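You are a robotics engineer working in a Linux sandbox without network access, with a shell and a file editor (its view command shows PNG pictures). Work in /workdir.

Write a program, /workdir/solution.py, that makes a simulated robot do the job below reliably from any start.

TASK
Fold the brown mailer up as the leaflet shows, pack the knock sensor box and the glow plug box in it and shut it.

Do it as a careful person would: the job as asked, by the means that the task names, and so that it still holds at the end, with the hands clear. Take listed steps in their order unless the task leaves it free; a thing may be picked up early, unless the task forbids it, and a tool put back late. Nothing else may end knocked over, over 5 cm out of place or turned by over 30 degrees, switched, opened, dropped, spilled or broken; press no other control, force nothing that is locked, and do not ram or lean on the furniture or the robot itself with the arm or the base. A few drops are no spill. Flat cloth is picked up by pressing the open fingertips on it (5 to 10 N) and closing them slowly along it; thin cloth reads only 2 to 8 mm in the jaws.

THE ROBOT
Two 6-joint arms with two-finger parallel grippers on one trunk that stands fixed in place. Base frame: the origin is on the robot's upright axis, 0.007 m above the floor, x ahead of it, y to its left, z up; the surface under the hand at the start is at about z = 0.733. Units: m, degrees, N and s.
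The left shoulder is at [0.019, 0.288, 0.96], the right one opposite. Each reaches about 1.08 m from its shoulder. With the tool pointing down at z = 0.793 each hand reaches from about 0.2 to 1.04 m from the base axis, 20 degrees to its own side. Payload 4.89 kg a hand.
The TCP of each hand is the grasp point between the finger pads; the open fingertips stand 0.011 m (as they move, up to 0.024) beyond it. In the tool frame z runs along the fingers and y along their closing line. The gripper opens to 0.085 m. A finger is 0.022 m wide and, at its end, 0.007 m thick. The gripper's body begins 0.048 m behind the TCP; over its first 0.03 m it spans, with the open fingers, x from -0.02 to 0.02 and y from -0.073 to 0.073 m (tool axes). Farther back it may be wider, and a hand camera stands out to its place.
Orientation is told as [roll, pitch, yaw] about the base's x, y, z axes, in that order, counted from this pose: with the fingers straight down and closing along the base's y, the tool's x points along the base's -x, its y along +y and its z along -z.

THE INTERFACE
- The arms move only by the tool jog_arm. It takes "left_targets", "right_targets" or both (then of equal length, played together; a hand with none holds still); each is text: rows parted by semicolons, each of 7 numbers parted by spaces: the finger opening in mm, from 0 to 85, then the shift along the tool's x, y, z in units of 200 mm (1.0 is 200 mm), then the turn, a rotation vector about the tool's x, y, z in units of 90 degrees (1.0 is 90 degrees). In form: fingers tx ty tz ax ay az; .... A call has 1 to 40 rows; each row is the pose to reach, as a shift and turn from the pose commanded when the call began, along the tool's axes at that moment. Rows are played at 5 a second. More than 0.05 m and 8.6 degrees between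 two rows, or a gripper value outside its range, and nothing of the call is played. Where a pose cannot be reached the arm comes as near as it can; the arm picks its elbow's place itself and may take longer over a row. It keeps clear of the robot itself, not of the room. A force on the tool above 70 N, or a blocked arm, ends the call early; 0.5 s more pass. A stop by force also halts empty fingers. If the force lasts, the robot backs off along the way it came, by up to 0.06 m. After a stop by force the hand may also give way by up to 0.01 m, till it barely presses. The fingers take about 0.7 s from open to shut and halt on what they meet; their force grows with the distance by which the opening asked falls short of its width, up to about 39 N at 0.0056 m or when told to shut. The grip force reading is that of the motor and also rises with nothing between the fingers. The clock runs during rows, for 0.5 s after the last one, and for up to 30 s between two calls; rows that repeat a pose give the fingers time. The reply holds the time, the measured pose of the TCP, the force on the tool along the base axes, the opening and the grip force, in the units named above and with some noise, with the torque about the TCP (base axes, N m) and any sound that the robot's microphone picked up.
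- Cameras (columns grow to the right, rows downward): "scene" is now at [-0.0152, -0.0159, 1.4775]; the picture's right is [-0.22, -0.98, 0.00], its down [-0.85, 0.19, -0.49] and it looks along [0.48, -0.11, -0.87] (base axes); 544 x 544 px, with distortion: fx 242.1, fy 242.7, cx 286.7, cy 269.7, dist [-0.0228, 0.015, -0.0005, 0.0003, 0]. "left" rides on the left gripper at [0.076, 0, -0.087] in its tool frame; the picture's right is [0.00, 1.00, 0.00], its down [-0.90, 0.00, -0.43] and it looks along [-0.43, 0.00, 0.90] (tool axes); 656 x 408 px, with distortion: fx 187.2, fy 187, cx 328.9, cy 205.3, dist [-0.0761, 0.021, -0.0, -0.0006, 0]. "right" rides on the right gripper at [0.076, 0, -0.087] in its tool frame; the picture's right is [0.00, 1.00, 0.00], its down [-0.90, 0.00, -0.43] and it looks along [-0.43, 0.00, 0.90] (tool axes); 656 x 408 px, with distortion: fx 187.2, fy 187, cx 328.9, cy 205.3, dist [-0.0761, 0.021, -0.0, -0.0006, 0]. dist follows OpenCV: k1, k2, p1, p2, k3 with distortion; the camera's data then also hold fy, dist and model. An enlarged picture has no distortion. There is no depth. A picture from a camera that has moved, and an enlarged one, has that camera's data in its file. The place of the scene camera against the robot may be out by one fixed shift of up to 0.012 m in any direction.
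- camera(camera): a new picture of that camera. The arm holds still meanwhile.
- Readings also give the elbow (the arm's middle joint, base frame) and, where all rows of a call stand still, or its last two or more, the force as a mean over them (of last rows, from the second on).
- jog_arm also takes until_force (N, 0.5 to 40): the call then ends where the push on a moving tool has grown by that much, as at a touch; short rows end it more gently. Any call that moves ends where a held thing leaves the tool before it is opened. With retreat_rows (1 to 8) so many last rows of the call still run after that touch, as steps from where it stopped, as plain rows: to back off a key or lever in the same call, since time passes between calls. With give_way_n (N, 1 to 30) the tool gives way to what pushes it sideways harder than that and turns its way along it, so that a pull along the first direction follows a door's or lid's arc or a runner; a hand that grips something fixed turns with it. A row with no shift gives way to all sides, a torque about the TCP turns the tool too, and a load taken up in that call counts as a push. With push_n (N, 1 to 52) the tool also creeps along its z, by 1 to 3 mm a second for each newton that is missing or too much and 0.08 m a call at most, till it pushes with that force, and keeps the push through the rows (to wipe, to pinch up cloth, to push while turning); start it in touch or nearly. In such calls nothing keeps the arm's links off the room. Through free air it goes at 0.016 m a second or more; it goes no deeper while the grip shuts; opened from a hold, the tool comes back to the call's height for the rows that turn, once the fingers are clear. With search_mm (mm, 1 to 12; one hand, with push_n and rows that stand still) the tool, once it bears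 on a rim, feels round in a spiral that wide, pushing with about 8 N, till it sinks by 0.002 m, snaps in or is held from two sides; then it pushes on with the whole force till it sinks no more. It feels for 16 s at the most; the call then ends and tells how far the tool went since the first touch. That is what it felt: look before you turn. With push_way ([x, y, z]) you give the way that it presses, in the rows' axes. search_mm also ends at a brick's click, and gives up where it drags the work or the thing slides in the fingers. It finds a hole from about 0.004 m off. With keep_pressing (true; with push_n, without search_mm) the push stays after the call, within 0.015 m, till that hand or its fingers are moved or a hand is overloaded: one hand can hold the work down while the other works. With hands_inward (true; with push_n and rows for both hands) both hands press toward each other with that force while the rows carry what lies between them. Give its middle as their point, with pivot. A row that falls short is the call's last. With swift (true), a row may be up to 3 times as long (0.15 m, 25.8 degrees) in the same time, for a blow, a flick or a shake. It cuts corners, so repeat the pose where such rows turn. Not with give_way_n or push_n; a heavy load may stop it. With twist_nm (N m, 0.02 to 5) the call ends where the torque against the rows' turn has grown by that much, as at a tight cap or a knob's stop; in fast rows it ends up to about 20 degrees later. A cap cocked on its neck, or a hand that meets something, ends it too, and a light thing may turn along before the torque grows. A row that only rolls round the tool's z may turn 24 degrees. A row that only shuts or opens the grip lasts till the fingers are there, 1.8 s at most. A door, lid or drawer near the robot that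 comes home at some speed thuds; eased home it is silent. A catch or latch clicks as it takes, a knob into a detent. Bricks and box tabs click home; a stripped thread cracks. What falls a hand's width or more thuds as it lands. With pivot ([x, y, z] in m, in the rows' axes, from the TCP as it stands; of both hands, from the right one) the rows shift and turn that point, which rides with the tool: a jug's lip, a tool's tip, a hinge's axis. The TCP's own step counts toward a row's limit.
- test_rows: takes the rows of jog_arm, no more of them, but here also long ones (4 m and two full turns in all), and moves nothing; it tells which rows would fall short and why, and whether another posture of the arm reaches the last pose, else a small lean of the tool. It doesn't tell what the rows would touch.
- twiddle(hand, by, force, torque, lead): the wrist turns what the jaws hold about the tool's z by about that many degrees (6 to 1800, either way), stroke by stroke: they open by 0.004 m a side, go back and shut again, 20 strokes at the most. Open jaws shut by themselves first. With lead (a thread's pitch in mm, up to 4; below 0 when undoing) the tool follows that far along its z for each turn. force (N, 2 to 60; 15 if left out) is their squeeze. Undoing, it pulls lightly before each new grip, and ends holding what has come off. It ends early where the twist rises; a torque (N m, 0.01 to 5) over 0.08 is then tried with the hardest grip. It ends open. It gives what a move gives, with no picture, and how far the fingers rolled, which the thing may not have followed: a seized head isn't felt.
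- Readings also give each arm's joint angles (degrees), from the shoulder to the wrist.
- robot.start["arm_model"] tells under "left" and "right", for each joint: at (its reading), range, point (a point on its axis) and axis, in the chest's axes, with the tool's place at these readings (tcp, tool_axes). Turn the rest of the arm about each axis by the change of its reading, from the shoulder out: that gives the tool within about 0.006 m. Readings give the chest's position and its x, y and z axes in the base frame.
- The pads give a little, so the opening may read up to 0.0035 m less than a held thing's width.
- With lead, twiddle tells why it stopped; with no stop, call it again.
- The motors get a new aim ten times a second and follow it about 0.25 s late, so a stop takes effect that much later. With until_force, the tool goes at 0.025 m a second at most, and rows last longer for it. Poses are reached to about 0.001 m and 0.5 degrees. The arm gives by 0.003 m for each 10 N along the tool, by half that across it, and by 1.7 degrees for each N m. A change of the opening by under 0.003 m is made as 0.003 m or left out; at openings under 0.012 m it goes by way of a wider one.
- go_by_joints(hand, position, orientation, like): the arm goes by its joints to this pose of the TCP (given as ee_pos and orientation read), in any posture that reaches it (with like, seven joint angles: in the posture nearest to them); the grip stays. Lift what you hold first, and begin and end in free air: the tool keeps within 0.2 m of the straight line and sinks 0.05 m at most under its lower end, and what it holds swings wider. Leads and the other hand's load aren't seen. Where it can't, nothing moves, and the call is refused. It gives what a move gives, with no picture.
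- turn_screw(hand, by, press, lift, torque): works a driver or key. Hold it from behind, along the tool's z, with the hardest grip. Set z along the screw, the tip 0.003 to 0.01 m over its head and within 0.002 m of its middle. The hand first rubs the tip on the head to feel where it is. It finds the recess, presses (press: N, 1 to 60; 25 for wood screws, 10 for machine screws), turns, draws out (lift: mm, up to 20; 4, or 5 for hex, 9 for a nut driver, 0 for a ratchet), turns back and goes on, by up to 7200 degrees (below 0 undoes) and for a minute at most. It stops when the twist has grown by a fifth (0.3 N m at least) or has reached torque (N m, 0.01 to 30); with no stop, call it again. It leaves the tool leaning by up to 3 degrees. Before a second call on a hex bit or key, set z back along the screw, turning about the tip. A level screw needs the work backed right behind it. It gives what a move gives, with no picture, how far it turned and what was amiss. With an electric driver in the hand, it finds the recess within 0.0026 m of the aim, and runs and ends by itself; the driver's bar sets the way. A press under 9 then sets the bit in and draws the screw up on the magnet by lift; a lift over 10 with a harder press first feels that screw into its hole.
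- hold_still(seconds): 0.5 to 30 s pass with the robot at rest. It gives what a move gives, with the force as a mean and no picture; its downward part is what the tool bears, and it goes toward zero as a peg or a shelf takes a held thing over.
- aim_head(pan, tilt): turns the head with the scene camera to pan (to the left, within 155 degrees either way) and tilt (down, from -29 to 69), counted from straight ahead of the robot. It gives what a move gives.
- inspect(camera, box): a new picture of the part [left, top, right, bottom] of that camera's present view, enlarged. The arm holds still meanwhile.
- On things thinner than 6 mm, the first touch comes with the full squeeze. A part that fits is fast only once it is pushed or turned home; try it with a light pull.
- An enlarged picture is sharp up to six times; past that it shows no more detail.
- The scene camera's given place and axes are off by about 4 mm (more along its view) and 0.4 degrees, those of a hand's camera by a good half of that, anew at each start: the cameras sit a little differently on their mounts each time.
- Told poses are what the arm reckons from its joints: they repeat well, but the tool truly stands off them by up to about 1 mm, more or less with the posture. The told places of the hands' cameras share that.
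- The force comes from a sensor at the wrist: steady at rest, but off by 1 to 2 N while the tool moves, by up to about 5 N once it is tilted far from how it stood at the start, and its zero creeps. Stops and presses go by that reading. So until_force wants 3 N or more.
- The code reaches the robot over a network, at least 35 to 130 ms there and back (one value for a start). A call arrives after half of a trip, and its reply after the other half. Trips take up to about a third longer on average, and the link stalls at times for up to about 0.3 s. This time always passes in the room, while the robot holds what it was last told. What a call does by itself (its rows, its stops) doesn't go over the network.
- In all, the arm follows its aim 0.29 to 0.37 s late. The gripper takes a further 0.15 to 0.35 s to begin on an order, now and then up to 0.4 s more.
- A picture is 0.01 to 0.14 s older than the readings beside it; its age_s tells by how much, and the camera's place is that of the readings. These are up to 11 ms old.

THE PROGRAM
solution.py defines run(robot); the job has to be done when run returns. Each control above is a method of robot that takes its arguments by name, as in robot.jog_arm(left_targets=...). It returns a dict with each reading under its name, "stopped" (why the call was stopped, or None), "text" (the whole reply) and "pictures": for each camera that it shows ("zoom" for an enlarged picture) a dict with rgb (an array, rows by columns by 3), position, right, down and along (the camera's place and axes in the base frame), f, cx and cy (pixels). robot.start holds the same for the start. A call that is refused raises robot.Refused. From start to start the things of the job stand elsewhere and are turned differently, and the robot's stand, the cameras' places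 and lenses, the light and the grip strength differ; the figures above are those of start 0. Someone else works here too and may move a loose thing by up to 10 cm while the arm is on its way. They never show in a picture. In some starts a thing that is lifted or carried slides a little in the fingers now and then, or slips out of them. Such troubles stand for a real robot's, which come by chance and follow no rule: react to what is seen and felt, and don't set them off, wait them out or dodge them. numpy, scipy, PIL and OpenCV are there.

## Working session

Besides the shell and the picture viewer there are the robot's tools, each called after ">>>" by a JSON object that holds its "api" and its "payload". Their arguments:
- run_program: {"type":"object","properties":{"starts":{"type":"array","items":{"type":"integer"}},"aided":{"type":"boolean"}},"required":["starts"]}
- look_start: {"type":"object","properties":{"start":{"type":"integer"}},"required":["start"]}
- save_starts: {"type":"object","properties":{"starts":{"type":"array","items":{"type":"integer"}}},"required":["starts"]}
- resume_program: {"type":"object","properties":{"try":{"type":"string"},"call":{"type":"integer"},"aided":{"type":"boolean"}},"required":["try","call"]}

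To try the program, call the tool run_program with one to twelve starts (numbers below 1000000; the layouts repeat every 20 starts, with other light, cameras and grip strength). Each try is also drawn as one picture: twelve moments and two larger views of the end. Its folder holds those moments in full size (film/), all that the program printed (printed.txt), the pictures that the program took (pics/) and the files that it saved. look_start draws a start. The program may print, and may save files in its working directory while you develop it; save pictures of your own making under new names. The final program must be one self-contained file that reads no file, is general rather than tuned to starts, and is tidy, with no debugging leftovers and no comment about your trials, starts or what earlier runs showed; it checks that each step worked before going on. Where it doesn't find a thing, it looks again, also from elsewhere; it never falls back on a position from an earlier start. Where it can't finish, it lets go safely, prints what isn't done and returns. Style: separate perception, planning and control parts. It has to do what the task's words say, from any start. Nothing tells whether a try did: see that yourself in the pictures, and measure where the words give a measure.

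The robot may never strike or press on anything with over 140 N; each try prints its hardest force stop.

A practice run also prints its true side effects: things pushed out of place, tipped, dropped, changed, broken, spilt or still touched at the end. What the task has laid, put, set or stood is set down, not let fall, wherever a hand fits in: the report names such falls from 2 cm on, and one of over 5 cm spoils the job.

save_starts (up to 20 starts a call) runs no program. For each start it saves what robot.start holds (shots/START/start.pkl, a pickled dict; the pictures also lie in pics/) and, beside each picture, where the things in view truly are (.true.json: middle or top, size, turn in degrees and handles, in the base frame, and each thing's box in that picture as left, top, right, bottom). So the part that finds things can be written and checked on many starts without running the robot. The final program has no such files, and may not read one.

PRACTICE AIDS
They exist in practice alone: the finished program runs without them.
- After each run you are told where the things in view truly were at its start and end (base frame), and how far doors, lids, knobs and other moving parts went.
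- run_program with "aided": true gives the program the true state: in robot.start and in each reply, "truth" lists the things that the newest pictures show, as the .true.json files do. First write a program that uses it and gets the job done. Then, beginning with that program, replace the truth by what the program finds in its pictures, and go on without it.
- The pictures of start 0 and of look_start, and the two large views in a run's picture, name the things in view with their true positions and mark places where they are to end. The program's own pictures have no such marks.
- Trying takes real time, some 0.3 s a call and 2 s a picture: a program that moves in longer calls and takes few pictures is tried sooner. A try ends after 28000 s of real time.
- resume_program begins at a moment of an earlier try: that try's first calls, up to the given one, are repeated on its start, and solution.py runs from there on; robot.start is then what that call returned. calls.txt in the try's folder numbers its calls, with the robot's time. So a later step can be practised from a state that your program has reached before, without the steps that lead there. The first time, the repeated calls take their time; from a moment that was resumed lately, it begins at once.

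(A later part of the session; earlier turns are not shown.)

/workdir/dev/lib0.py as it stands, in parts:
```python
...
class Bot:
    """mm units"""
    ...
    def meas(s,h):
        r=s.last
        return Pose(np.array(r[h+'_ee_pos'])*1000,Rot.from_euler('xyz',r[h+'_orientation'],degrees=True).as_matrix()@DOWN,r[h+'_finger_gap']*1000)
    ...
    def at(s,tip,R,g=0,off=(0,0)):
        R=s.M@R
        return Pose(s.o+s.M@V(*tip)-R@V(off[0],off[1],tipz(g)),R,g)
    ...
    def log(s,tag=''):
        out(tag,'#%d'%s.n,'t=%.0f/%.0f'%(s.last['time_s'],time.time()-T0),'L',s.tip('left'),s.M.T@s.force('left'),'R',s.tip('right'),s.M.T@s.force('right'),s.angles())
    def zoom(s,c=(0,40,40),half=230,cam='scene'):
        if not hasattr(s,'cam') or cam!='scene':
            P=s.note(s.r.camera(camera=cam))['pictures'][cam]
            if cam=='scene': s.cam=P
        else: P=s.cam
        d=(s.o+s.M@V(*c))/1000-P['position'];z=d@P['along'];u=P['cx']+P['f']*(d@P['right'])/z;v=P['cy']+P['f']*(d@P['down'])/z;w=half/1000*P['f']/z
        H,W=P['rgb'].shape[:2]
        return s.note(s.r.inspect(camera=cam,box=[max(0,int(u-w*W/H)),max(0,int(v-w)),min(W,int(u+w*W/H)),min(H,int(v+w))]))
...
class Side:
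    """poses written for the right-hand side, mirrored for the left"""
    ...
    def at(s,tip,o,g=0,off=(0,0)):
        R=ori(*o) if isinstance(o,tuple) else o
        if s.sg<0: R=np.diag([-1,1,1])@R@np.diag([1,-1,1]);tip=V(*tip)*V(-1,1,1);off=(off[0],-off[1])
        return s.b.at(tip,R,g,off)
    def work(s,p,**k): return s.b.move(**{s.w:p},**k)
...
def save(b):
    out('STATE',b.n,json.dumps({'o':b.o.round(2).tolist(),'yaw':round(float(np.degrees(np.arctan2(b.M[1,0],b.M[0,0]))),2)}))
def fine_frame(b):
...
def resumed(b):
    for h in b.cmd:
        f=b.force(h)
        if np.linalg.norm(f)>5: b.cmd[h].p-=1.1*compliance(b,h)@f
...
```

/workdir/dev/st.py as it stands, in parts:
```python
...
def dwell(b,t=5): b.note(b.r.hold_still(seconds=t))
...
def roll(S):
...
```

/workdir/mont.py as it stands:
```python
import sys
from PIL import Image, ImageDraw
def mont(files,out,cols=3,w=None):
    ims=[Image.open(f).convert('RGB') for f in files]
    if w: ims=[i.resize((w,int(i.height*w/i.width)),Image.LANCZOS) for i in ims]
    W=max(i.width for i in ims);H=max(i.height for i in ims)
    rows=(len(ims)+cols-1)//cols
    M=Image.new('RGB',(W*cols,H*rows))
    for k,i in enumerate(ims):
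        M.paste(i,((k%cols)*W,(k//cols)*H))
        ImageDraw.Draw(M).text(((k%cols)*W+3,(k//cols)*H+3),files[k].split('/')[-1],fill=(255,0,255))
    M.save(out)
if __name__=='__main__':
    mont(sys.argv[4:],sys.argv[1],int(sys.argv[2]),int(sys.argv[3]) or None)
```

```bash
cd /workdir && cat dev/lib0.py | cut -c1-220 | head -330
```

```text
import time,json,re
import numpy as np
import cv2
from scipy.spatial.transform import Rotation as Rot, Slerp
np.set_printoptions(precision=1,suppress=True,linewidth=200)
T0=time.time()
def out(*a):
    with open('log.txt','a') as f: print(*a,file=f)
DOWN=np.diag([-1.,1.,-1.])
def rot(axis,deg):
    a={'x':[1,0,0],'y':[0,1,0],'z':[0,0,1]}[axis] if isinstance(axis,str) else np.asarray(axis,float)/np.linalg.norm(axis)
    return Rot.from_rotvec(np.radians(deg)*np.asarray(a,float)).as_matrix()
def V(*a): return np.array(a,float)
class Pose:
    def __init__(s,p,R,g): s.p=np.array(p,float);s.R=np.array(R);s.g=g
def tipz(g):
    y=g/2-5.7
    return np.sqrt(57.49**2-y*y)-44+11
class Bot:
    """mm units"""
    def __init__(s,robot):
        s.r=robot;s.last=robot.start;s.T={};s.model=robot.start.get('arm_model') or AM
        s.note(robot.start)
        s.cmd={h:s.meas(h) for h in('left','right')}
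        for h in s.cmd:
            g=s.cmd[h].g; s.cmd[h].g=0 if g<4 else min(85,round(g))
    def note(s,r):
        s.n=getattr(s,'n',-1)+1
        if 'left_ee_pos' in r: s.last=r
        s.new=set()
        for t in r.get('truth') or []:
            s.T[t['name']]=t;s.new.add(t['name'])
        return r
    def meas(s,h):
        r=s.last
        return Pose(np.array(r[h+'_ee_pos'])*1000,Rot.from_euler('xyz',r[h+'_orientation'],degrees=True).as_matrix()@DOWN,r[h+'_finger_gap']*1000)
    def force(s,h): return np.array(s.last.get(h+'_mean force',s.last[h+'_wrist_force']))
    def text(s,h,rows):
        c=s.cmd[h]
        return ';'.join('%.2f '%np.clip(q.g,0,85)+' '.join('%.5f'%v for v in np.r_[c.R.T@(q.p-c.p)/200,Rot.from_matrix(c.R.T@q.R).as_rotvec(degrees=True)/90]) for q in rows)
    def rows(s,paths,step,turn):
        out={h:[] for h in paths};n=max(len(p) for p in paths.values())
        cur={h:s.cmd[h] for h in paths}
        for i in range(n):
            nx={h:p[min(i,len(p)-1)] for h,p in paths.items()}
            k=1
            for h in paths:
                k=max(k,np.linalg.norm(nx[h].p-cur[h].p)/step,np.degrees(Rot.from_matrix(cur[h].R.T@nx[h].R).magnitude())/turn)
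            k=int(np.ceil(k-1e-9))
            for h in paths:
                a,b=cur[h],nx[h];rv=Rot.from_matrix(a.R.T@b.R).as_rotvec()
                for j in range(1,k+1):
                    t=j/k;out[h].append(Pose(a.p+(b.p-a.p)*t,a.R@Rot.from_rotvec(rv*t).as_matrix(),a.g+(b.g-a.g)*t))
            cur=nx
        return out
    def move(s,left=None,right=None,step=40,turn=8,wait=0,**kw):
        paths={h:(p if isinstance(p,list) else [p]) for h,p in(('left',left),('right',right)) if p is not None}
        rows=s.rows(paths,step,turn)
        for h in rows: rows[h]+=[rows[h][-1]]*wait
        while len(next(iter(rows.values()))):
            r=s.note(s.r.jog_arm(**{h+'_targets':s.text(h,rows[h][:40]) for h in rows},**kw));done=40
            extra=[l for l in r['text'].split('\n') if not l.startswith(('left_','right_','chest','head','time_s','left joints allow','right joints allow'))]
            if extra and extra[0]: out('   >>',[e[:110] for e in extra])
            if r['stopped']:
                old=dict(s.cmd);done=int(re.search(r'row (\d+)',r['text']).group(1));n=len(next(iter(rows.values())))
                for h in s.cmd:
                    m=s.meas(h);s.cmd[h]=Pose(m.p,m.R,s.cmd[h].g)
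                if 'left the tool' not in r['text']: raise SystemExit
                for h in old: rows.setdefault(h,[old[h]]*n)
                done=min(done,n-1)
            else:
                for h in rows: s.cmd[h]=rows[h][:40][-1]
            rows={h:v[done:] for h,v in rows.items()}
        return r
    def frame(s):
        m=s.T['brown mailer'];s.M=rot('z',m['yaw']);s.o=V(m['centre'][0],m['centre'][1],m['foot_top_z'][0])*1000
    def at(s,tip,R,g=0,off=(0,0)):
        R=s.M@R
        return Pose(s.o+s.M@V(*tip)-R@V(off[0],off[1],tipz(g)),R,g)
    def tip(s,h,off=(0,0)):
        m=s.meas(h);return s.M.T@(m.p+m.R@V(off[0],off[1],tipz(m.g))-s.o)
    def angles(s):
        m=s.T['brown mailer']
        return ' '.join('%s=%.0f'%(''.join(w[0] for w in n.split()[2:]),t['now']) for n,t in sorted(s.T.items()) if n in s.new and 'now' in t and n.startswith('brown') and abs(t['now'])>0.5)+' | %s %s %s'%(s.M.T@(np.arra
    def log(s,tag=''):
        out(tag,'#%d'%s.n,'t=%.0f/%.0f'%(s.last['time_s'],time.time()-T0),'L',s.tip('left'),s.M.T@s.force('left'),'R',s.tip('right'),s.M.T@s.force('right'),s.angles())
    def zoom(s,c=(0,40,40),half=230,cam='scene'):
        if not hasattr(s,'cam') or cam!='scene':
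            P=s.note(s.r.camera(camera=cam))['pictures'][cam]
            if cam=='scene': s.cam=P
        else: P=s.cam
        d=(s.o+s.M@V(*c))/1000-P['position'];z=d@P['along'];u=P['cx']+P['f']*(d@P['right'])/z;v=P['cy']+P['f']*(d@P['down'])/z;w=half/1000*P['f']/z
        H,W=P['rgb'].shape[:2]
        return s.note(s.r.inspect(camera=cam,box=[max(0,int(u-w*W/H)),max(0,int(v-w)),min(W,int(u+w*W/H)),min(H,int(v+w))]))
def ori(cam,lean=0,toward=0):
    """camera side azimuth; body leans toward azimuth"""
    return rot([-np.sin(np.radians(toward)),np.cos(np.radians(toward)),0],lean)@rot('z',cam-180)@DOWN
def sin(a): return np.sin(np.radians(a))
def cos(a): return np.cos(np.radians(a))

class Side:
    """poses written for the right-hand side, mirrored for the left"""
    def __init__(s,b,sg): s.b=b;s.sg=sg;s.w='right' if sg>0 else 'left';s.h='left' if sg>0 else 'right'
    def at(s,tip,o,g=0,off=(0,0)):
        R=ori(*o) if isinstance(o,tuple) else o
        if s.sg<0: R=np.diag([-1,1,1])@R@np.diag([1,-1,1]);tip=V(*tip)*V(-1,1,1);off=(off[0],-off[1])
        return s.b.at(tip,R,g,off)
    def work(s,p,**k): return s.b.move(**{s.w:p},**k)
    def hold(s,p,**k): return s.b.move(**{s.h:p},**k)
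    def both(s,w,h,**k): return s.b.move(**{s.w:w,s.h:h},**k)
def up(p,dz,g=None): return Pose(p.p+V(0,0,dz),p.R,p.g if g is None else g)
def save(b):
    out('STATE',b.n,json.dumps({'o':b.o.round(2).tolist(),'yaw':round(float(np.degrees(np.arctan2(b.M[1,0],b.M[0,0]))),2)}))
def fine_frame(b):
    P={'back wall':(0,56.5),'front wall':(0,-56.5),'left outer wall':(-88.2,0),'right outer wall':(88.2,0)}
    b.frame()
    A=[(0,0)];B=[b.o[:2]];yaw=b.T['brown mailer']['yaw'];ys=[]
    for n in b.new:
        k=n[13:];t=b.T[n]
        if k in P: A.append(P[k]);B.append(np.array(t['pivot'][:2])*1000)
    A=np.array(A,float);B=np.array(B);o=(B-A@b.M[:2,:2].T).mean(0)
    num=den=0
    for n in b.new:
        k=n[13:];t=b.T[n]
        for key in('centre','pivot'):
            if key not in t: continue
            q=b.M[:2,:2].T@(np.array(t[key][:2])*1000-o)
            if k.endswith(('er wall','wall top')): num+=q[0]*q[1];den+=q[0]**2
            if k in('back wall','front wall','lid','tuck flap'): num-=q[0]*q[1];den+=q[1]**2
    b.o[:2]=o;b.M=rot('z',yaw+np.degrees(num/(den+3000)))

def compliance(b,h):
    m=b.model[h];q=b.last[h+'_joint angles'];R=np.eye(3);t=np.zeros(3);P=[];A=[]
    for i in range(7):
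        p=R@m['point'][i]+t;a=R@m['axis'][i];P.append(p);A.append(a)
        D=Rot.from_rotvec(a*np.radians(q[i]-m['at'][i])).as_matrix();R=D@R;t=D@(t-p)+p
    J=np.cross(A,R@m['tcp']+t-np.array(P))
    return J.T@np.diag([.47,.43,0,.28,.07,-.37,0])@J+.27*np.eye(3)
def load(b,h,pose,F): return Pose(pose.p+compliance(b,h)@b.M@V(*F),pose.R,pose.g)
def _mir(s,v): return V(*v)*V(s.sg,1,1)
Side.m=_mir
Side.lw=lambda s,p,F: load(s.b,s.w,p,s.m(F))
Side.lh=lambda s,p,F: load(s.b,s.h,p,s.m(F))
Side.tip=lambda s,off=(0,0): s.m(s.b.tip(s.w,(off[0],off[1]*s.sg)))
Side.force=lambda s: s.m(s.b.M.T@s.b.force(s.w))
def ang(b,n): return b.T['brown mailer '+n]['now']

AM={'left': {'at': [1.32, 18.45, 0.0, 80.21, 98.67, 90.07, 1.37], 'point': [[0.06, 0.42, 0.0], [0.0568, 0.282, 0.0], [0.0568, 0.282, 0.0], [0.1943, 0.4099, 0.4032], [0.5817, 0.401, 0.3441], [0.5788, 0.274, 0.3441], [0.67
AM={h:{k:np.array(v) for k,v in m.items()} for h,m in AM.items()}

def press(S,H,F,h=None):
    b=S.b;h=h or S.h;F=S.m(F)
    b.move(**{h:[H,load(b,h,H,F*1.05)]},step=8,wait=2)
    for i in range(2):
        e=F+b.M.T@b.force(h)
        if np.linalg.norm(e)<4: break
        b.move(**{h:load(b,h,b.cmd[h],np.clip(e,-15,15)*1.15)},wait=2)
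def restore(b,o,yaw):
    b.o=V(*o);b.M=rot('z',yaw)
def _log(s,tag=''):
    t=''
    if not hasattr(s,'seen'): s.seen={}
    for h in('left','right'):
        p,f=s.tip(h),s.M.T@s.force(h);o=s.seen.get(h)
        if o is None or np.abs(p-o[0]).max()>.8 or np.abs(f-o[1]).max()>2.5:
            s.seen[h]=(p,f);t+=' %s(%.1f %.1f %.1f)'%(h[0].upper(),*p)+('F(%.0f %.0f %.0f)'%tuple(f) if np.abs(f).max()>1 else '')
    m=s.T['brown mailer'];c=s.M.T@(np.array(m['centre'])*1000-s.o)
    for k,v in [(''.join(w[0] for w in n.split()[2:]),x['now']) for n,x in sorted(s.T.items()) if 'now' in x and n.startswith('brown')]+[('x',c[0]),('y',c[1]),('z',c[2]-2),('yaw',m['yaw']),('tilt',m['tilt'])]:
        if abs(v-s.seen.get(k,0))>=1: s.seen[k]=v;t+=' %s=%.0f'%(k,v)
    out(tag,'#%d'%s.n+t)
Bot.log=_log

def resumed(b):
    for h in b.cmd:
        f=b.force(h)
        if np.linalg.norm(f)>5: b.cmd[h].p-=1.1*compliance(b,h)@f
def sync(b,h):
    m=b.meas(h);b.cmd[h]=Pose(m.p,m.R,b.cmd[h].g)
```

```bash
cd /workdir && cat dev/st.py && cat dev/e7.py && cat last.sh build.sh
```

```text
Z=V(0,0,1)
def dwell(b,t=5): b.note(b.r.hold_still(seconds=t))
def edge_lift(S,hinge,u,r,o,E,end,N=13):
    b=S.b;hinge=V(*hinge);u=V(*u)
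    def P(a,r): return S.at(hinge+r*(cos(a)*u+sin(a)*Z),o,off=E)
    S.work([up(P(0,r+9),8),S.lw(P(0,r+9),-3*Z)],wait=1)
    hinge[2]=S.tip(E)[2]
    S.work(S.lw(P(0,r),-10*u-2.5*Z),step=5,wait=2);b.log('edge')
    hinge+=u*((S.tip(E)-hinge)@u-r)
    def L(a):
        e=cos(a)*u+sin(a)*Z;t=cos(a)*Z-sin(a)*u
        return S.lw(P(a,r),-np.interp(a,[30,90],[N,8])*e+np.interp(a,[0,12,30,90],[0,250,250,150])/r*t)
    S.work([L(a) for a in np.r_[0,2,4,7,10,np.arange(15,end+1,5)]],wait=1);b.log('lifted')
def front(b,sg=1):
    S=Side(b,sg)
    H=S.at((-20,45,3),(150,30,150),off=(11,0));o=(-90,3.5,-90);E=(-11,0);X=30
    S.both(S.at((X,-130,60),o,off=E),up(H,60))
    S.hold([up(H,8)]);press(S,H,(0,-7,-40))
    edge_lift(S,(X,-56.5,1.3),(0,-1,0),63,o,E,90)
    def Q(a,r=52): return S.at((X,-56.5-r*cos(a)-1.5*sin(a),1.5+r*sin(a)-1.5*cos(a)),o,off=E)
    back=S.at((X,-125,20),o,off=E)
    S.work([S.at((X,-85,75),o,off=E),up(back,45),back]);b.log('off')
    if ang(b,'front wall')<20: raise SystemExit
    S.work([Q(60,30),Q(80,45)]+[Q(a) for a in range(90,141,10)]+[S.lw(Q(148),(0,4,-11))],step=12);dwell(b,6);b.log('148')
    S.work([Q(130),Q(110),Q(90),Q(70),up(Q(70),40)],step=20,turn=8);b.log('off');o=(0,0,0)
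    S.work([S.at((X,-57,90),o,50),S.at((X,-57,35),o,50),S.at((X,-56.5,30),o,0)],step=20,wait=3);b.log('grip %.1f'%b.meas(S.w).g)
    S.hold([H,up(H,120),S.at((-300,0,200),(180,0,0))])
    return S,X
def carry(b,S,X,o2,yaw2):
    G=lambda z,g=0,t=0: S.at((X,-56.5,30+z),(0,t,-90),g)
    a=G(45,t=12);b.o=V(*o2,b.o[2]);b.M=rot('z',yaw2)
    S.work([a,G(45,t=12)],step=15,turn=5);b.log('carried')
    S.work([G(8),G(0)],step=10,wait=1);b.log('down')
    S.work([G(0,40),G(0,40),G(70,40)],step=20);b.log('let go');fine_frame(b)
def back(b):
    S=Side(b,1)
    o=(-90,3.5,90);E=(11,0);X=-10
    H=S.at((-35,-24,3.5),(-90,30,192),off=(0,6.5))
    S.both([S.at((100,100,130),(-90,0,0)),S.at((X,295,60),o,off=E)],[b.cmd[S.h],up(H,100)]);S.hold(up(H,8));press(S,H,(0,7,-45))
    edge_lift(S,(X,228.9,1.3),(0,1,0),56.6,o,E,90)
    def G(bw,l,ph,g=0,r=22): return S.at((X,56.5+63*cos(bw)+109.4*cos(bw+l)+r*cos(ph),1.5+63*sin(bw)+109.4*sin(bw+l)+r*sin(ph)),(0,90-ph,90),g)
    a=S.at((X,262,72),o,off=E);o=(0,0,0)
    S.work([a,S.at((X,250,70),o,60)],wait=1);b.log('off')
    if ang(b,'tuck flap')<20: raise SystemExit
    fine_frame(b)
    S.work([S.at((X,250,24),o,60),G(0,0,90,30),G(0,0,90)],step=10,wait=3);b.log('grip %.1f'%b.meas('right').g)
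    if b.meas('right').g>6: raise SystemExit
    save(b)
    S.work([G(t,0,90+t*.4) for t in range(10,101,10)],step=20);dwell(b,3);b.log('100')
    S.work([G(t,0,t+40) for t in range(85,54,-15)]+[G(55,0,95,50)]*3+[G(55,0,95,85,80)]);b.log('off')
def back2(b):
    S=Side(b,1);X=99;o=(0,0,0)
    def W(bw,l,g=0,r=60,x=0): return S.at((X,56.5+63*cos(bw)+r*cos(bw+l),1.5+63*sin(bw)+r*sin(bw+l)),(0,90-bw-l+x,90),g)
    S.work([S.at((X,135,225),o,85),S.at((X,135,100),o,85),S.at((X,90,110),o,85),S.at((X,56.5,120),o,50),W(90,0)],step=20,wait=3);b.log('grip %.1f'%b.meas('right').g);b.zoom()
    if not 1<b.meas('right').g<6: raise SystemExit
    for bw,l in((92,-8),(95,-16),(100,-28),(110,-45)): S.work(S.lw(W(bw,l),(0,-5,-10)),step=8,turn=4,wait=2);b.log('z %.1f %s'%(b.meas('right').g,np.round(b.last['right_ft_torque'],2)))
    if ang(b,'lid')>-20: raise SystemExit
    S.work([W(120,-52),W(130,-60),W(140,-66),S.lw(W(148,-70),(0,-5,-14))],step=10);dwell(b,6);b.log('148')
    S.work([W(t,l) for t,l in((130,-60),(110,-45),(88,-25))],step=20)
    S.work([W(88,-25,60)]*3+[W(88,-25,60,120),up(W(88,-25,60,120),60)]);b.log('off');b.zoom()
def hold3(S):
    b=S.b;H=S.at((-46,0,3),(180,15,180),off=(11,0))
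    S.both([up(b.cmd[S.w],20),S.at((200,0,170),(-90,0,0))],[up(b.meas(S.h),max(0,110-b.tip(S.h)[2])),up(H,110)])
    S.hold([S.at((-46-20,0,78),(180,15,180),off=(11,0)),up(H,8)],step=25);press(S,H,(7,0,-45));b.log('hold')
def ears(S):
    b=S.b
    C=np.array([(x*u,y*v,z) for x,y,z in((11,6.5,0),(6.5,13,-6)) for u in(-1,1) for v in(-1,1)])
    for k in(-1,1):
        def P(a,z=6.5):
            r=np.interp(a,[0,60,150],[44,40,36])
            l=V(np.interp(a,[10,50,110,150],[40,35,35,25]),k*np.interp(a,[40,150],[12,-8]))
            R=ori(-90,np.hypot(*l),np.degrees(np.arctan2(l[1],l[0])))
            e=V(cos(a),-k*sin(a),0);n=V(sin(a),k*cos(a),0);c=C@R.T
            return S.at(V(84.8,k*56.5,z-c[:,2].min())+r*e+n*(1.5-(c@n).min()),R)
        st=P(-32);far=Pose(st.p+b.M@S.m((35,0,25)),st.R,0)
        S.work([up(far,90),far,st]);b.log('behind ear')
        for A in(20,50,90):
            S.work([P(a) for a in range(A-20,A+1,10)],step=10,wait=2);b.log(A)
            if np.linalg.norm(S.force())>12: b.zoom();raise SystemExit
        S.work([P(a) for a in range(100,151,10)]);dwell(b,5);b.log('150')
        S.work([P(a) for a in range(135,59,-15)]+[Pose(P(60).p+b.M@S.m((50,0,80)),P(60).R,0)]);b.log('off')
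def side(S):
    b=S.b;o=(0,3.5,0);E=(-11,0)
    S.work([S.at((228,0,60),o,off=E)])
    edge_lift(S,(154.6,0,1.3),(1,0,0),64.9,o,E,80,N=11)
    a=S.at((195,0,80),o,off=E);o=(-90,0,0)
    S.work([a,S.at((182,0,78),o,70)],wait=1);b.log('off');b.zoom()
    def G(t,g=0): return S.at((88.2+66*cos(t),0,1.5+66*sin(t)+32),o,g)
    S.work([S.at((182,0,28),o,70),G(0,30),G(0)],step=10,wait=3);b.log('grip %.1f'%b.meas(S.w).g)
    if not 1<b.meas(S.w).g<6: raise SystemExit
    S.work([G(t) for t in range(10,51,10)],wait=2);b.log('50')
    S.work([G(t) for t in range(60,91,10)]);dwell(b,3);b.log('90');b.zoom()
    S.work([G(t) for t in range(75,44,-15)]+[G(45,50)]*3+[up(G(45,50),50)]);b.log('off');b.zoom()
def ridge(S):
    b=S.b
    def T(x,z): return S.at((x,0,z),(0,0,0),off=(-11,0))
    S.work([up(b.cmd[S.w],15),T(185,145),T(185,85)])
    S.work([T(140,95),T(100,105),T(75,105),T(72,90),T(72,75)],step=12,wait=2);b.log('90')
    S.work(S.lw(T(71,71),(-4,0,-30)),step=4,wait=2);b.log('30N')
    S.work(S.lw(T(68,66),(-5,0,-45)),step=4,wait=2);b.log('45N');dwell(b,5);b.log('dwell');b.zoom(half=150)
    S.work([T(70,75),T(80,95),T(100,115)],step=12);b.log('off')
def roll(S):
    b=S.b;o=(-90,0,0)
    def A(x,z,g=56): return S.at((x+g/2,0,z),o,g)
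    S.work([A(84,115),A(84,85)]);S.work(A(84,50),step=10,wait=2);b.log('astride')
    S.work([A(60,50),A(36,50,54)],step=8,wait=2);b.log('up');b.zoom(half=150)
    S.work([A(44,36,46)],step=4,wait=2);b.log('127')
    S.work([A(60,28,30)],step=2.5,wait=2);b.log('150 g=%.1f'%b.meas(S.w).g)
    S.work([A(72,26,18)],step=2.5,wait=2);b.log('165 g=%.1f'%b.meas(S.w).g)
    S.work([A(85,26,0)],step=2,wait=6);b.log('180 g=%.1f'%b.meas(S.w).g)
    S.work(S.lw(A(85,22,0),(0,0,-35)),step=4,wait=2);b.log('down g=%.1f'%b.meas(S.w).g);dwell(b,3)
    S.work([A(85,24,0)]+[A(55,24,60)]*4);b.log('open');b.zoom(half=150)
def run(robot):
    b=Bot(robot);resumed(b);fine_frame(b);save(b)
    S=Side(b,1);ridge(S);roll(S);save(b)
d=$(ls -d runs/*|tail -1); echo $d; date; cat $d/log.txt | sed 's/  */ /g; s/\[ /[/g; s/ \]/]/g'; tail -20 $d/printed.txt; ls $d/pics/*zoom.png >/dev/null 2>&1 && python3 mont.py v/a.png ${1:-4} ${2:-450} $(ls $d/pics/*zoom.png | tail -${3:-${1:-4}})
cat dev/lib0.py dev/st.py "$@" > solution.py; python3 mock.py || { echo 'syntax error here' > solution.py; echo BUILD FAILED; }
```

>>> {"api": "resume_program", "payload": {"try": "022_start9", "call": 72, "aided": true}}

```text
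start 9: the program ran to its end; ended at 219 s after 20 calls; force stops 0; side effects: return box is still touched; return box right side is still touched; return box right roll is still touched; return box right inner is still touched; picture: runs/026_start9/film.png
truly, at the start (base frame, m): brown mailer middle [0.519, 0.032, 0.732], turned -81.0 degrees; knock sensor box middle [0.517, -0.268, 0.739], turned 13.0 degrees; brown mailer inside top [0.523, 0.033, 0.733], turned -81.0 degrees; glow plug box middle [0.469, 0.327, 0.741], turned 121.0 degrees; brown mailer right inner wall middle [0.547, -0.155, 0.732], turned to 0.0 degrees (shut 90.0, open 0.0); brown mailer right wall top middle [0.542, -0.121, 0.732], turned to 0.0 degrees (shut 90.0, open 0.0); brown mailer left lid wing middle [0.676, 0.158, 0.732], turned to 0.0 degrees (shut 90.0, open 0.0); brown mailer right back ear middle [0.621, -0.064, 0.732], turned to 0.0 degrees (shut 90.0, open 0.0); brown mailer right outer wall middle [0.537, -0.087, 0.732], turned to -0.0 degrees (shut 90.0, open 0.0); brown mailer left back ear middle [0.588, 0.154, 0.732], turned to 0.0 degrees (shut 90.0, open 0.0); brown mailer right lid wing middle [0.707, -0.041, 0.732], turned to 0.0 degrees (shut 90.0, open 0.0); brown mailer right front ear middle [0.45, -0.09, 0.732], turned to -0.0 degrees (shut 90.0, open 0.0); brown mailer left inner wall middle [0.49, 0.219, 0.732], turned to 0.0 degrees (shut 90.0, open 0.0); brown mailer left wall top middle [0.495, 0.185, 0.732], turned to 0.0 degrees (shut 90.0, open 0.0); leaflet middle [0.922, 0.088, 0.863], turned -89.0 degrees; brown mailer lid middle [0.691, 0.058, 0.732], turned to -0.0 degrees (shut 90.0, open 0.0)
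truly, at the end (base frame, m): brown mailer middle [0.455, 0.022, 0.732], turned -85.0 degrees; knock sensor box middle [0.517, -0.268, 0.739], turned 13.0 degrees; brown mailer inside top [0.459, 0.022, 0.733], turned -85.0 degrees; glow plug box middle [0.469, 0.327, 0.741], turned 121.0 degrees; brown mailer right outer wall middle [0.465, -0.078, 0.761], turned to 66.9 degrees (shut 90.0, open 0.0); brown mailer right inner wall middle [0.463, -0.061, 0.799], turned to 92.4 degrees (shut 90.0, open 0.0); brown mailer right wall top middle [0.466, -0.091, 0.793], turned to 15.6 degrees (shut 90.0, open 0.0); brown mailer right front ear middle [0.428, -0.068, 0.765], turned to 84.9 degrees (shut 90.0, open 0.0); brown mailer right back ear middle [0.503, -0.062, 0.767], turned to 82.1 degrees (shut 90.0, open 0.0); brown mailer front wall middle [0.395, 0.016, 0.763], turned to 81.8 degrees (shut 90.0, open 0.0); brown mailer back wall middle [0.519, 0.028, 0.763], turned to 76.0 degrees (shut 90.0, open 0.0); brown mailer left outer wall middle [0.444, 0.142, 0.732], turned to 0.1 degrees (shut 90.0, open 0.0); brown mailer left front ear middle [0.379, 0.125, 0.761], turned to -12.4 degrees (shut 90.0, open 0.0); brown mailer left back ear middle [0.516, 0.137, 0.759], turned to -17.8 degrees (shut 90.0, open 0.0); brown mailer left wall top middle [0.441, 0.176, 0.732], turned to -0.0 degrees (shut 90.0, open 0.0); brown mailer lid middle [0.572, 0.033, 0.824], turned to -41.5 degrees (shut 90.0, open 0.0)
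truly, parts that move: brown mailer right inner wall turns from 90 (shut) to 0 (open) degrees: 0 at the start, 0 to 106.7 on the way, 92.4 at the end; brown mailer right wall top turns from 90 (shut) to 0 (open) degrees: 0 at the start, -4.3 to 69.6 on the way, 15.6 at the end; brown mailer left lid wing turns from 90 (shut) to 0 (open) degrees: 0 at the start, 0 to 0 on the way, 0 at the end; brown mailer right back ear turns from 90 (shut) to 0 (open) degrees: 0 at the start, 0 to 96.4 on the way, 82.1 at the end; brown mailer right outer wall turns from 90 (shut) to 0 (open) degrees: -0 at the start, -0 to 89.9 on the way, 66.9 at the end; brown mailer left back ear turns from 90 (shut) to 0 (open) degrees: 0 at the start, -17.8 to 0 on the way, -17.8 at the end; brown mailer right lid wing turns from 90 (shut) to 0 (open) degrees: 0 at the start, -0.9 to 0 on the way, -0.9 at the end; brown mailer right front ear turns from 90 (shut) to 0 (open) degrees: -0 at the start, -0 to 89.5 on the way, 84.9 at the end
```

```bash
cd /workdir && sh last.sh 3 450
```

```text
runs/026_start9
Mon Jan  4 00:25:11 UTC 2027
STATE 0 {"o": [455.8, 22.4, 730.0], "yaw": -84.44}
90 #2 L(-35.0 -0.1 5.3)F(-7 0 45) R(82.9 0.6 75.7)F(-0 -1 3) bw=76 fw=82 lbe=-18 lfe=-12 l=-42 rbe=86 rfe=88 riw=80 row=80 rwt=12 yaw=-84
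30N #3 R(82.2 0.5 69.8)F(3 -1 29) riw=99 rwt=14
45N #4 R(78.4 0.7 67.6)F(4 -4 52) rbe=96 riw=37 row=79 rwt=66
dwell #5 bw=77 riw=33 rwt=70
off #8 R(111.4 0.7 114.8) rbe=81 rfe=85 riw=54 row=48 rwt=39
astride #10 R(112.1 0.7 49.9) row=46
up #11 R(63.3 0.8 52.0)F(4 -1 8) bw=76 rbe=90 rfe=90 riw=57 row=90 rwt=6
127 #13 R(66.9 1.2 49.4)F(1 -4 29) riw=69 rwt=-4
150 g=58.5 #14 R(76.0 1.3 42.8)F(5 -6 28) rbe=86 rfe=87 riw=75 row=80 rwt=5
165 g=59.3 #15 R(83.0 1.2 41.0)F(7 -5 26) rbe=84 rfe=86 riw=77 row=74 rwt=10
180 g=58.1 #16 R(87.3 1.4 39.9)F(9 -4 24) rbe=83 rfe=85 riw=74 row=70 rwt=17
down g=62.7 #17 R(87.6 0.8 20.3)F(6 6 18) riw=107 row=67 rwt=4
open #19 R(85.2 0.3 24.3)F(0 -2 -0) riw=92 rwt=16 yaw=-85
STATE 20 {"o": [455.8, 22.4, 730.0], "yaw": -84.44}
```

View /workdir/v/a.png

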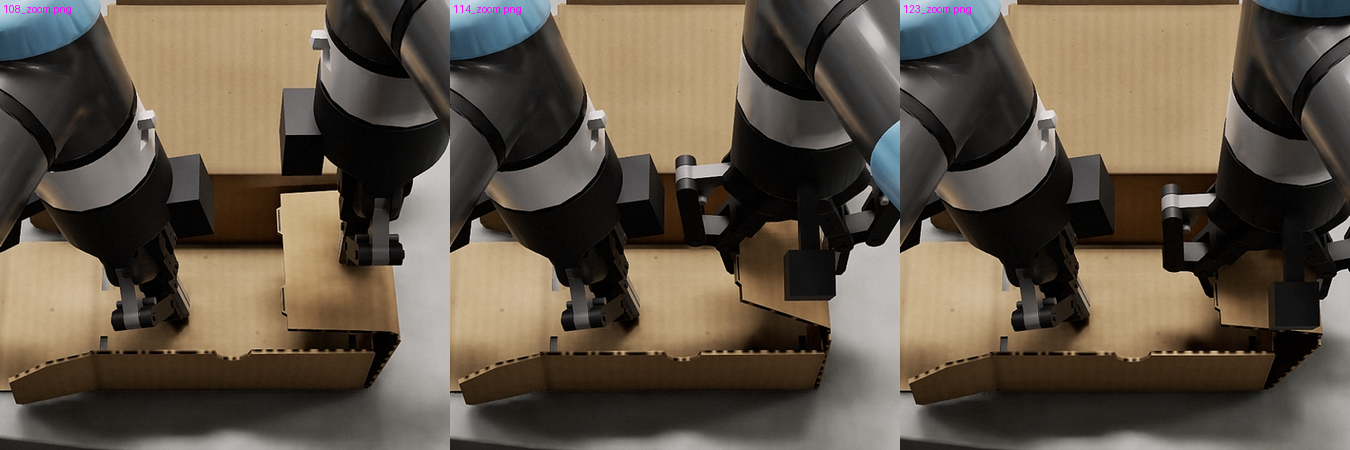

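```bash
cd /workdir && ls runs/023_start9 runs/024_start9 dev; for r in 023 024 025; do echo == $r; cat runs/${r}_start9/log.txt | cut -c1-170; done; grep -n -A16 "^def roll" runs/024_start9/*.py | cut -c1-200
```

```text
dev:
e1.py
e2.py
e3.py
e4.py
e5.py
e6.py
e7.py
lib0.py
st.py

runs/023_start9:
calls.jsonl
calls.txt
film
film.png
log.txt
pics
printed.txt
solution.py

runs/024_start9:
calls.txt
film
film.png
pics
printed.txt
solution.py
== 023
STATE 0 {"o": [455.8, 22.4, 730.0], "yaw": -84.44}
behind #1 L(-35.0 0.0 5.3)F(-7 0 45) R(218.9 1.4 85.2) bw=77 fw=82 lbe=-18 lfe=-12 l=-42 rbe=81 rfe=85 riw=28 row=47 rwt=1 yaw=-84
35 #2 R(98.3 0.7 105.0) rbe=89 rfe=89 riw=37 row=89 rwt=4
90 #3 R(70.3 0.3 72.9)F(1 1 2) rbe=91 rfe=91 riw=76 row=90 rwt=13
110 #6 R(67.5 0.1 53.0)F(0 0 2) riw=100 rwt=12
127 #7 R(67.0 0.8 36.4)F(-0 -0 2) rbe=90 rfe=90 riw=119
   >> 191.4 ['stopped in row 8 (right hand): the held thing left the tool; the commanded pose is now the measured one']
150 g=31.2 #9 R(74.6 1.5 29.0)F(-2 -1 10) riw=122 rwt=27
165 g=21.7 #11 L(-34.9 -0.1 5.9)F(-0 -2 3) R(79.8 2.0 26.8)F(-4 -1 12) rwt=39
180 g=9.5 #12 R(86.0 1.8 22.8)F(0 1 4) bw=79 riw=123 rwt=55 x=1 yaw=-85
off #13 R(134.9 0.3 139.7) rbe=81 rfe=85 riw=72 rwt=27 x=3
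STATE 14 {"o": [455.8, 22.4, 730.0], "yaw": -84.44}
== 024
== 025
STATE 0 {"o": [455.8, 22.4, 730.0], "yaw": -84.44}
180 g=17.9 #3 L(-34.3 -0.5 5.3)F(-4 -1 45) R(82.1 -21.0 24.4)F(-15 -0 9) bw=77 fw=82 lbe=-18 lfe=-12 l=-42 rbe=90 rfe=90 riw=124 row=90 rwt=42 x=1 yaw=-84
over #4 L(88.9 33.9 66.5)F(-13 -2 7) R(87.9 -20.1 23.2)F(12 -2 8) bw=80 llw=-1 rwt=49 tf=27 x=6 y=4 z=3 yaw=-86 tilt=2
press g=12.5 #7 L(88.9 33.8 65.3)F(-16 -2 36) R(89.2 -20.3 23.1)F(14 1 6) riw=121 rwt=55 yaw=-87
press g=13.3 #8 L(89.8 32.1 44.2)F(-9 -0 6) R(87.9 -21.1 22.6)F(9 -0 4) bw=81 riw=120 rwt=60 x=8 y=16 z=1 yaw=-95 tilt=1
press g=13.3 #9 L(88.9 30.4 34.0)F(-8 1 4) z=0 tilt=0
squeeze g=11.8 #10 L(88.0 29.8 33.8)F(-12 -2 5) R(89.5 -21.1 22.5)F(13 -1 5) y=11 yaw=-92
off #13 L(-99.4 18.8 130.7)F(-0 -1 -1) R(85.5 -21.2 22.4)F(1 1 3) l=-40 x=0 y=0 yaw=-84
off #14 R(135.8 -20.8 140.0) fw=80 lbe=-14 riw=105 row=88 rwt=44 x=74 y=-53 z=82 yaw=-67 tilt=51
STATE 15 {"o": [455.8, 22.4, 730.0], "yaw": -84.44}cat: runs/024_start9/log.txt: No such file or directory
```

```bash
cd /workdir && grep -n -A22 "^def roll" runs/023_start9/solution.py | cut -c1-200; grep -o "sound[^\"]*\"" runs/02[35]_start9/calls.jsonl | head; head -c 600 runs/023_start9/calls.jsonl; tail -5 runs/023_start9/calls.txt
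```

```text
262:def roll(S):
263-    b=S.b;o=(-90,0,0)
264-    def A(x,z,g=56): return S.at((x+g/2,0,z),o,g)
265-    S.work([A(135,140),A(190,140),A(190,85)]);b.log('behind')
266-    S.work([A(140,95),A(100,105),A(70,105)],step=12,wait=2);b.log('35')
267-    S.work([A(52,92),A(42,72)],step=8,wait=2);b.log('90');b.zoom(half=150)
268-    S.work([A(40,52,54)],step=6,wait=2);b.log('110')
269-    S.work([A(44,36,46)],step=4,wait=2);b.log('127');b.zoom(half=150)
270-    S.work([A(60,26,30)],step=2,wait=2);b.log('150 g=%.1f'%b.meas(S.w).g);b.zoom(half=150)
271-    S.work([A(72,22,18)],step=2,wait=2);b.log('165 g=%.1f'%b.meas(S.w).g)
272-    S.work([A(80,22,10),A(85,22,0)],step=2,wait=5);b.log('180 g=%.1f'%b.meas(S.w).g)
273-    S.work([A(70,22,30)]*4+[A(70,100,30),A(120,140,30)]);b.log('off');b.zoom(half=150)
274-def run(robot):
275-    b=Bot(robot);fine_frame(b);save(b)
276-    S=Side(b,1);roll(S);save(b)
{"r": {"stopped": null, "time_s": 177.7, "left_ee_pos": [0.4515, 0.0634, 0.7587], "left_orientation": [1.3, -14.8, -86.4], "left_wrist_force": [-0.6, 6.6, 45.3], "left_ft_torque": [0.37, -0.1, 0.02], "left_finger_gap": 0.0, "left_gripper_force": 30.0, "left_joint angles": [21.6, 28.1, 0.0, 127.0, 162.7, 77.2, -63.8], "left_elbow": [0.244, 0.3399, 1.3351], "right_ee_pos": [0.4783, -0.1953, 0.8353], "right_orientation": [0.0, -0.3, 5.6], "right_wrist_force": [-0.3, -0.3, 0.6], "right_ft_torque": [0.04, -0.03, 0.02], "right_finger_gap": 0.0555, "right_gripper_force": 0.0, "right_joint angles": [182 191.4 s inspect
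83 194.1 s jog_arm
84 197.2 s jog_arm
85 200.4 s jog_arm
86 200.5 s inspect
```

```bash
cd /workdir && python3 - <<'E'
s=open('dev/st.py').read()
i=s.index('def roll(S)')
s=s[:i]+'''def roll(S):
    b=S.b;o=(-90,0,0)
    def A(x,z,g=56,y=0,l=0): return S.at((x+g/2,y,z),(-90,l,-90),g)
    S.work([A(135,140),A(190,140),A(190,85)]);b.log('behind')
    S.work([A(140,95),A(100,105),A(70,105),A(52,92),A(42,72),A(40,52,54)],step=10,wait=1);b.log('110')
    S.work([A(44,36,46),A(60,28,30),A(72,26,18)],step=3,wait=2);b.log('165 g=%.1f'%b.meas(S.w).g)
    S.work([A(72,30,18,18,35)],turn=6,wait=2);b.log('lean g=%.1f'%b.meas(S.w).g)
    for z in(24,19,14,9): S.work([A(72,z,18,18,35)],step=3,wait=2);b.log('z%d g=%.1f'%(z,b.meas(S.w).g))
    b.zoom(half=150)
    for g in(14,10,0): S.work([A(89.5-max(g,9)/2-g/2,9,g,18,35)],step=3,wait=4);b.log('g%d g=%.1f'%(g,b.meas(S.w).g))
    dwell(b,3);b.log('dwell');b.zoom(half=150)
    S.work([A(85,19,0,18,35)]+[A(55,22,60,18,35)]*4);b.log('open');b.zoom(half=150)
'''
open('dev/st.py','w').write(s)
E
cat > dev/e7.py <<'E'
def run(robot):
    b=Bot(robot);resumed(b);fine_frame(b);save(b)
    S=Side(b,1);roll(S);save(b)
E
sh build.sh dev/e7.py
```

```text
mock ok 25
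```

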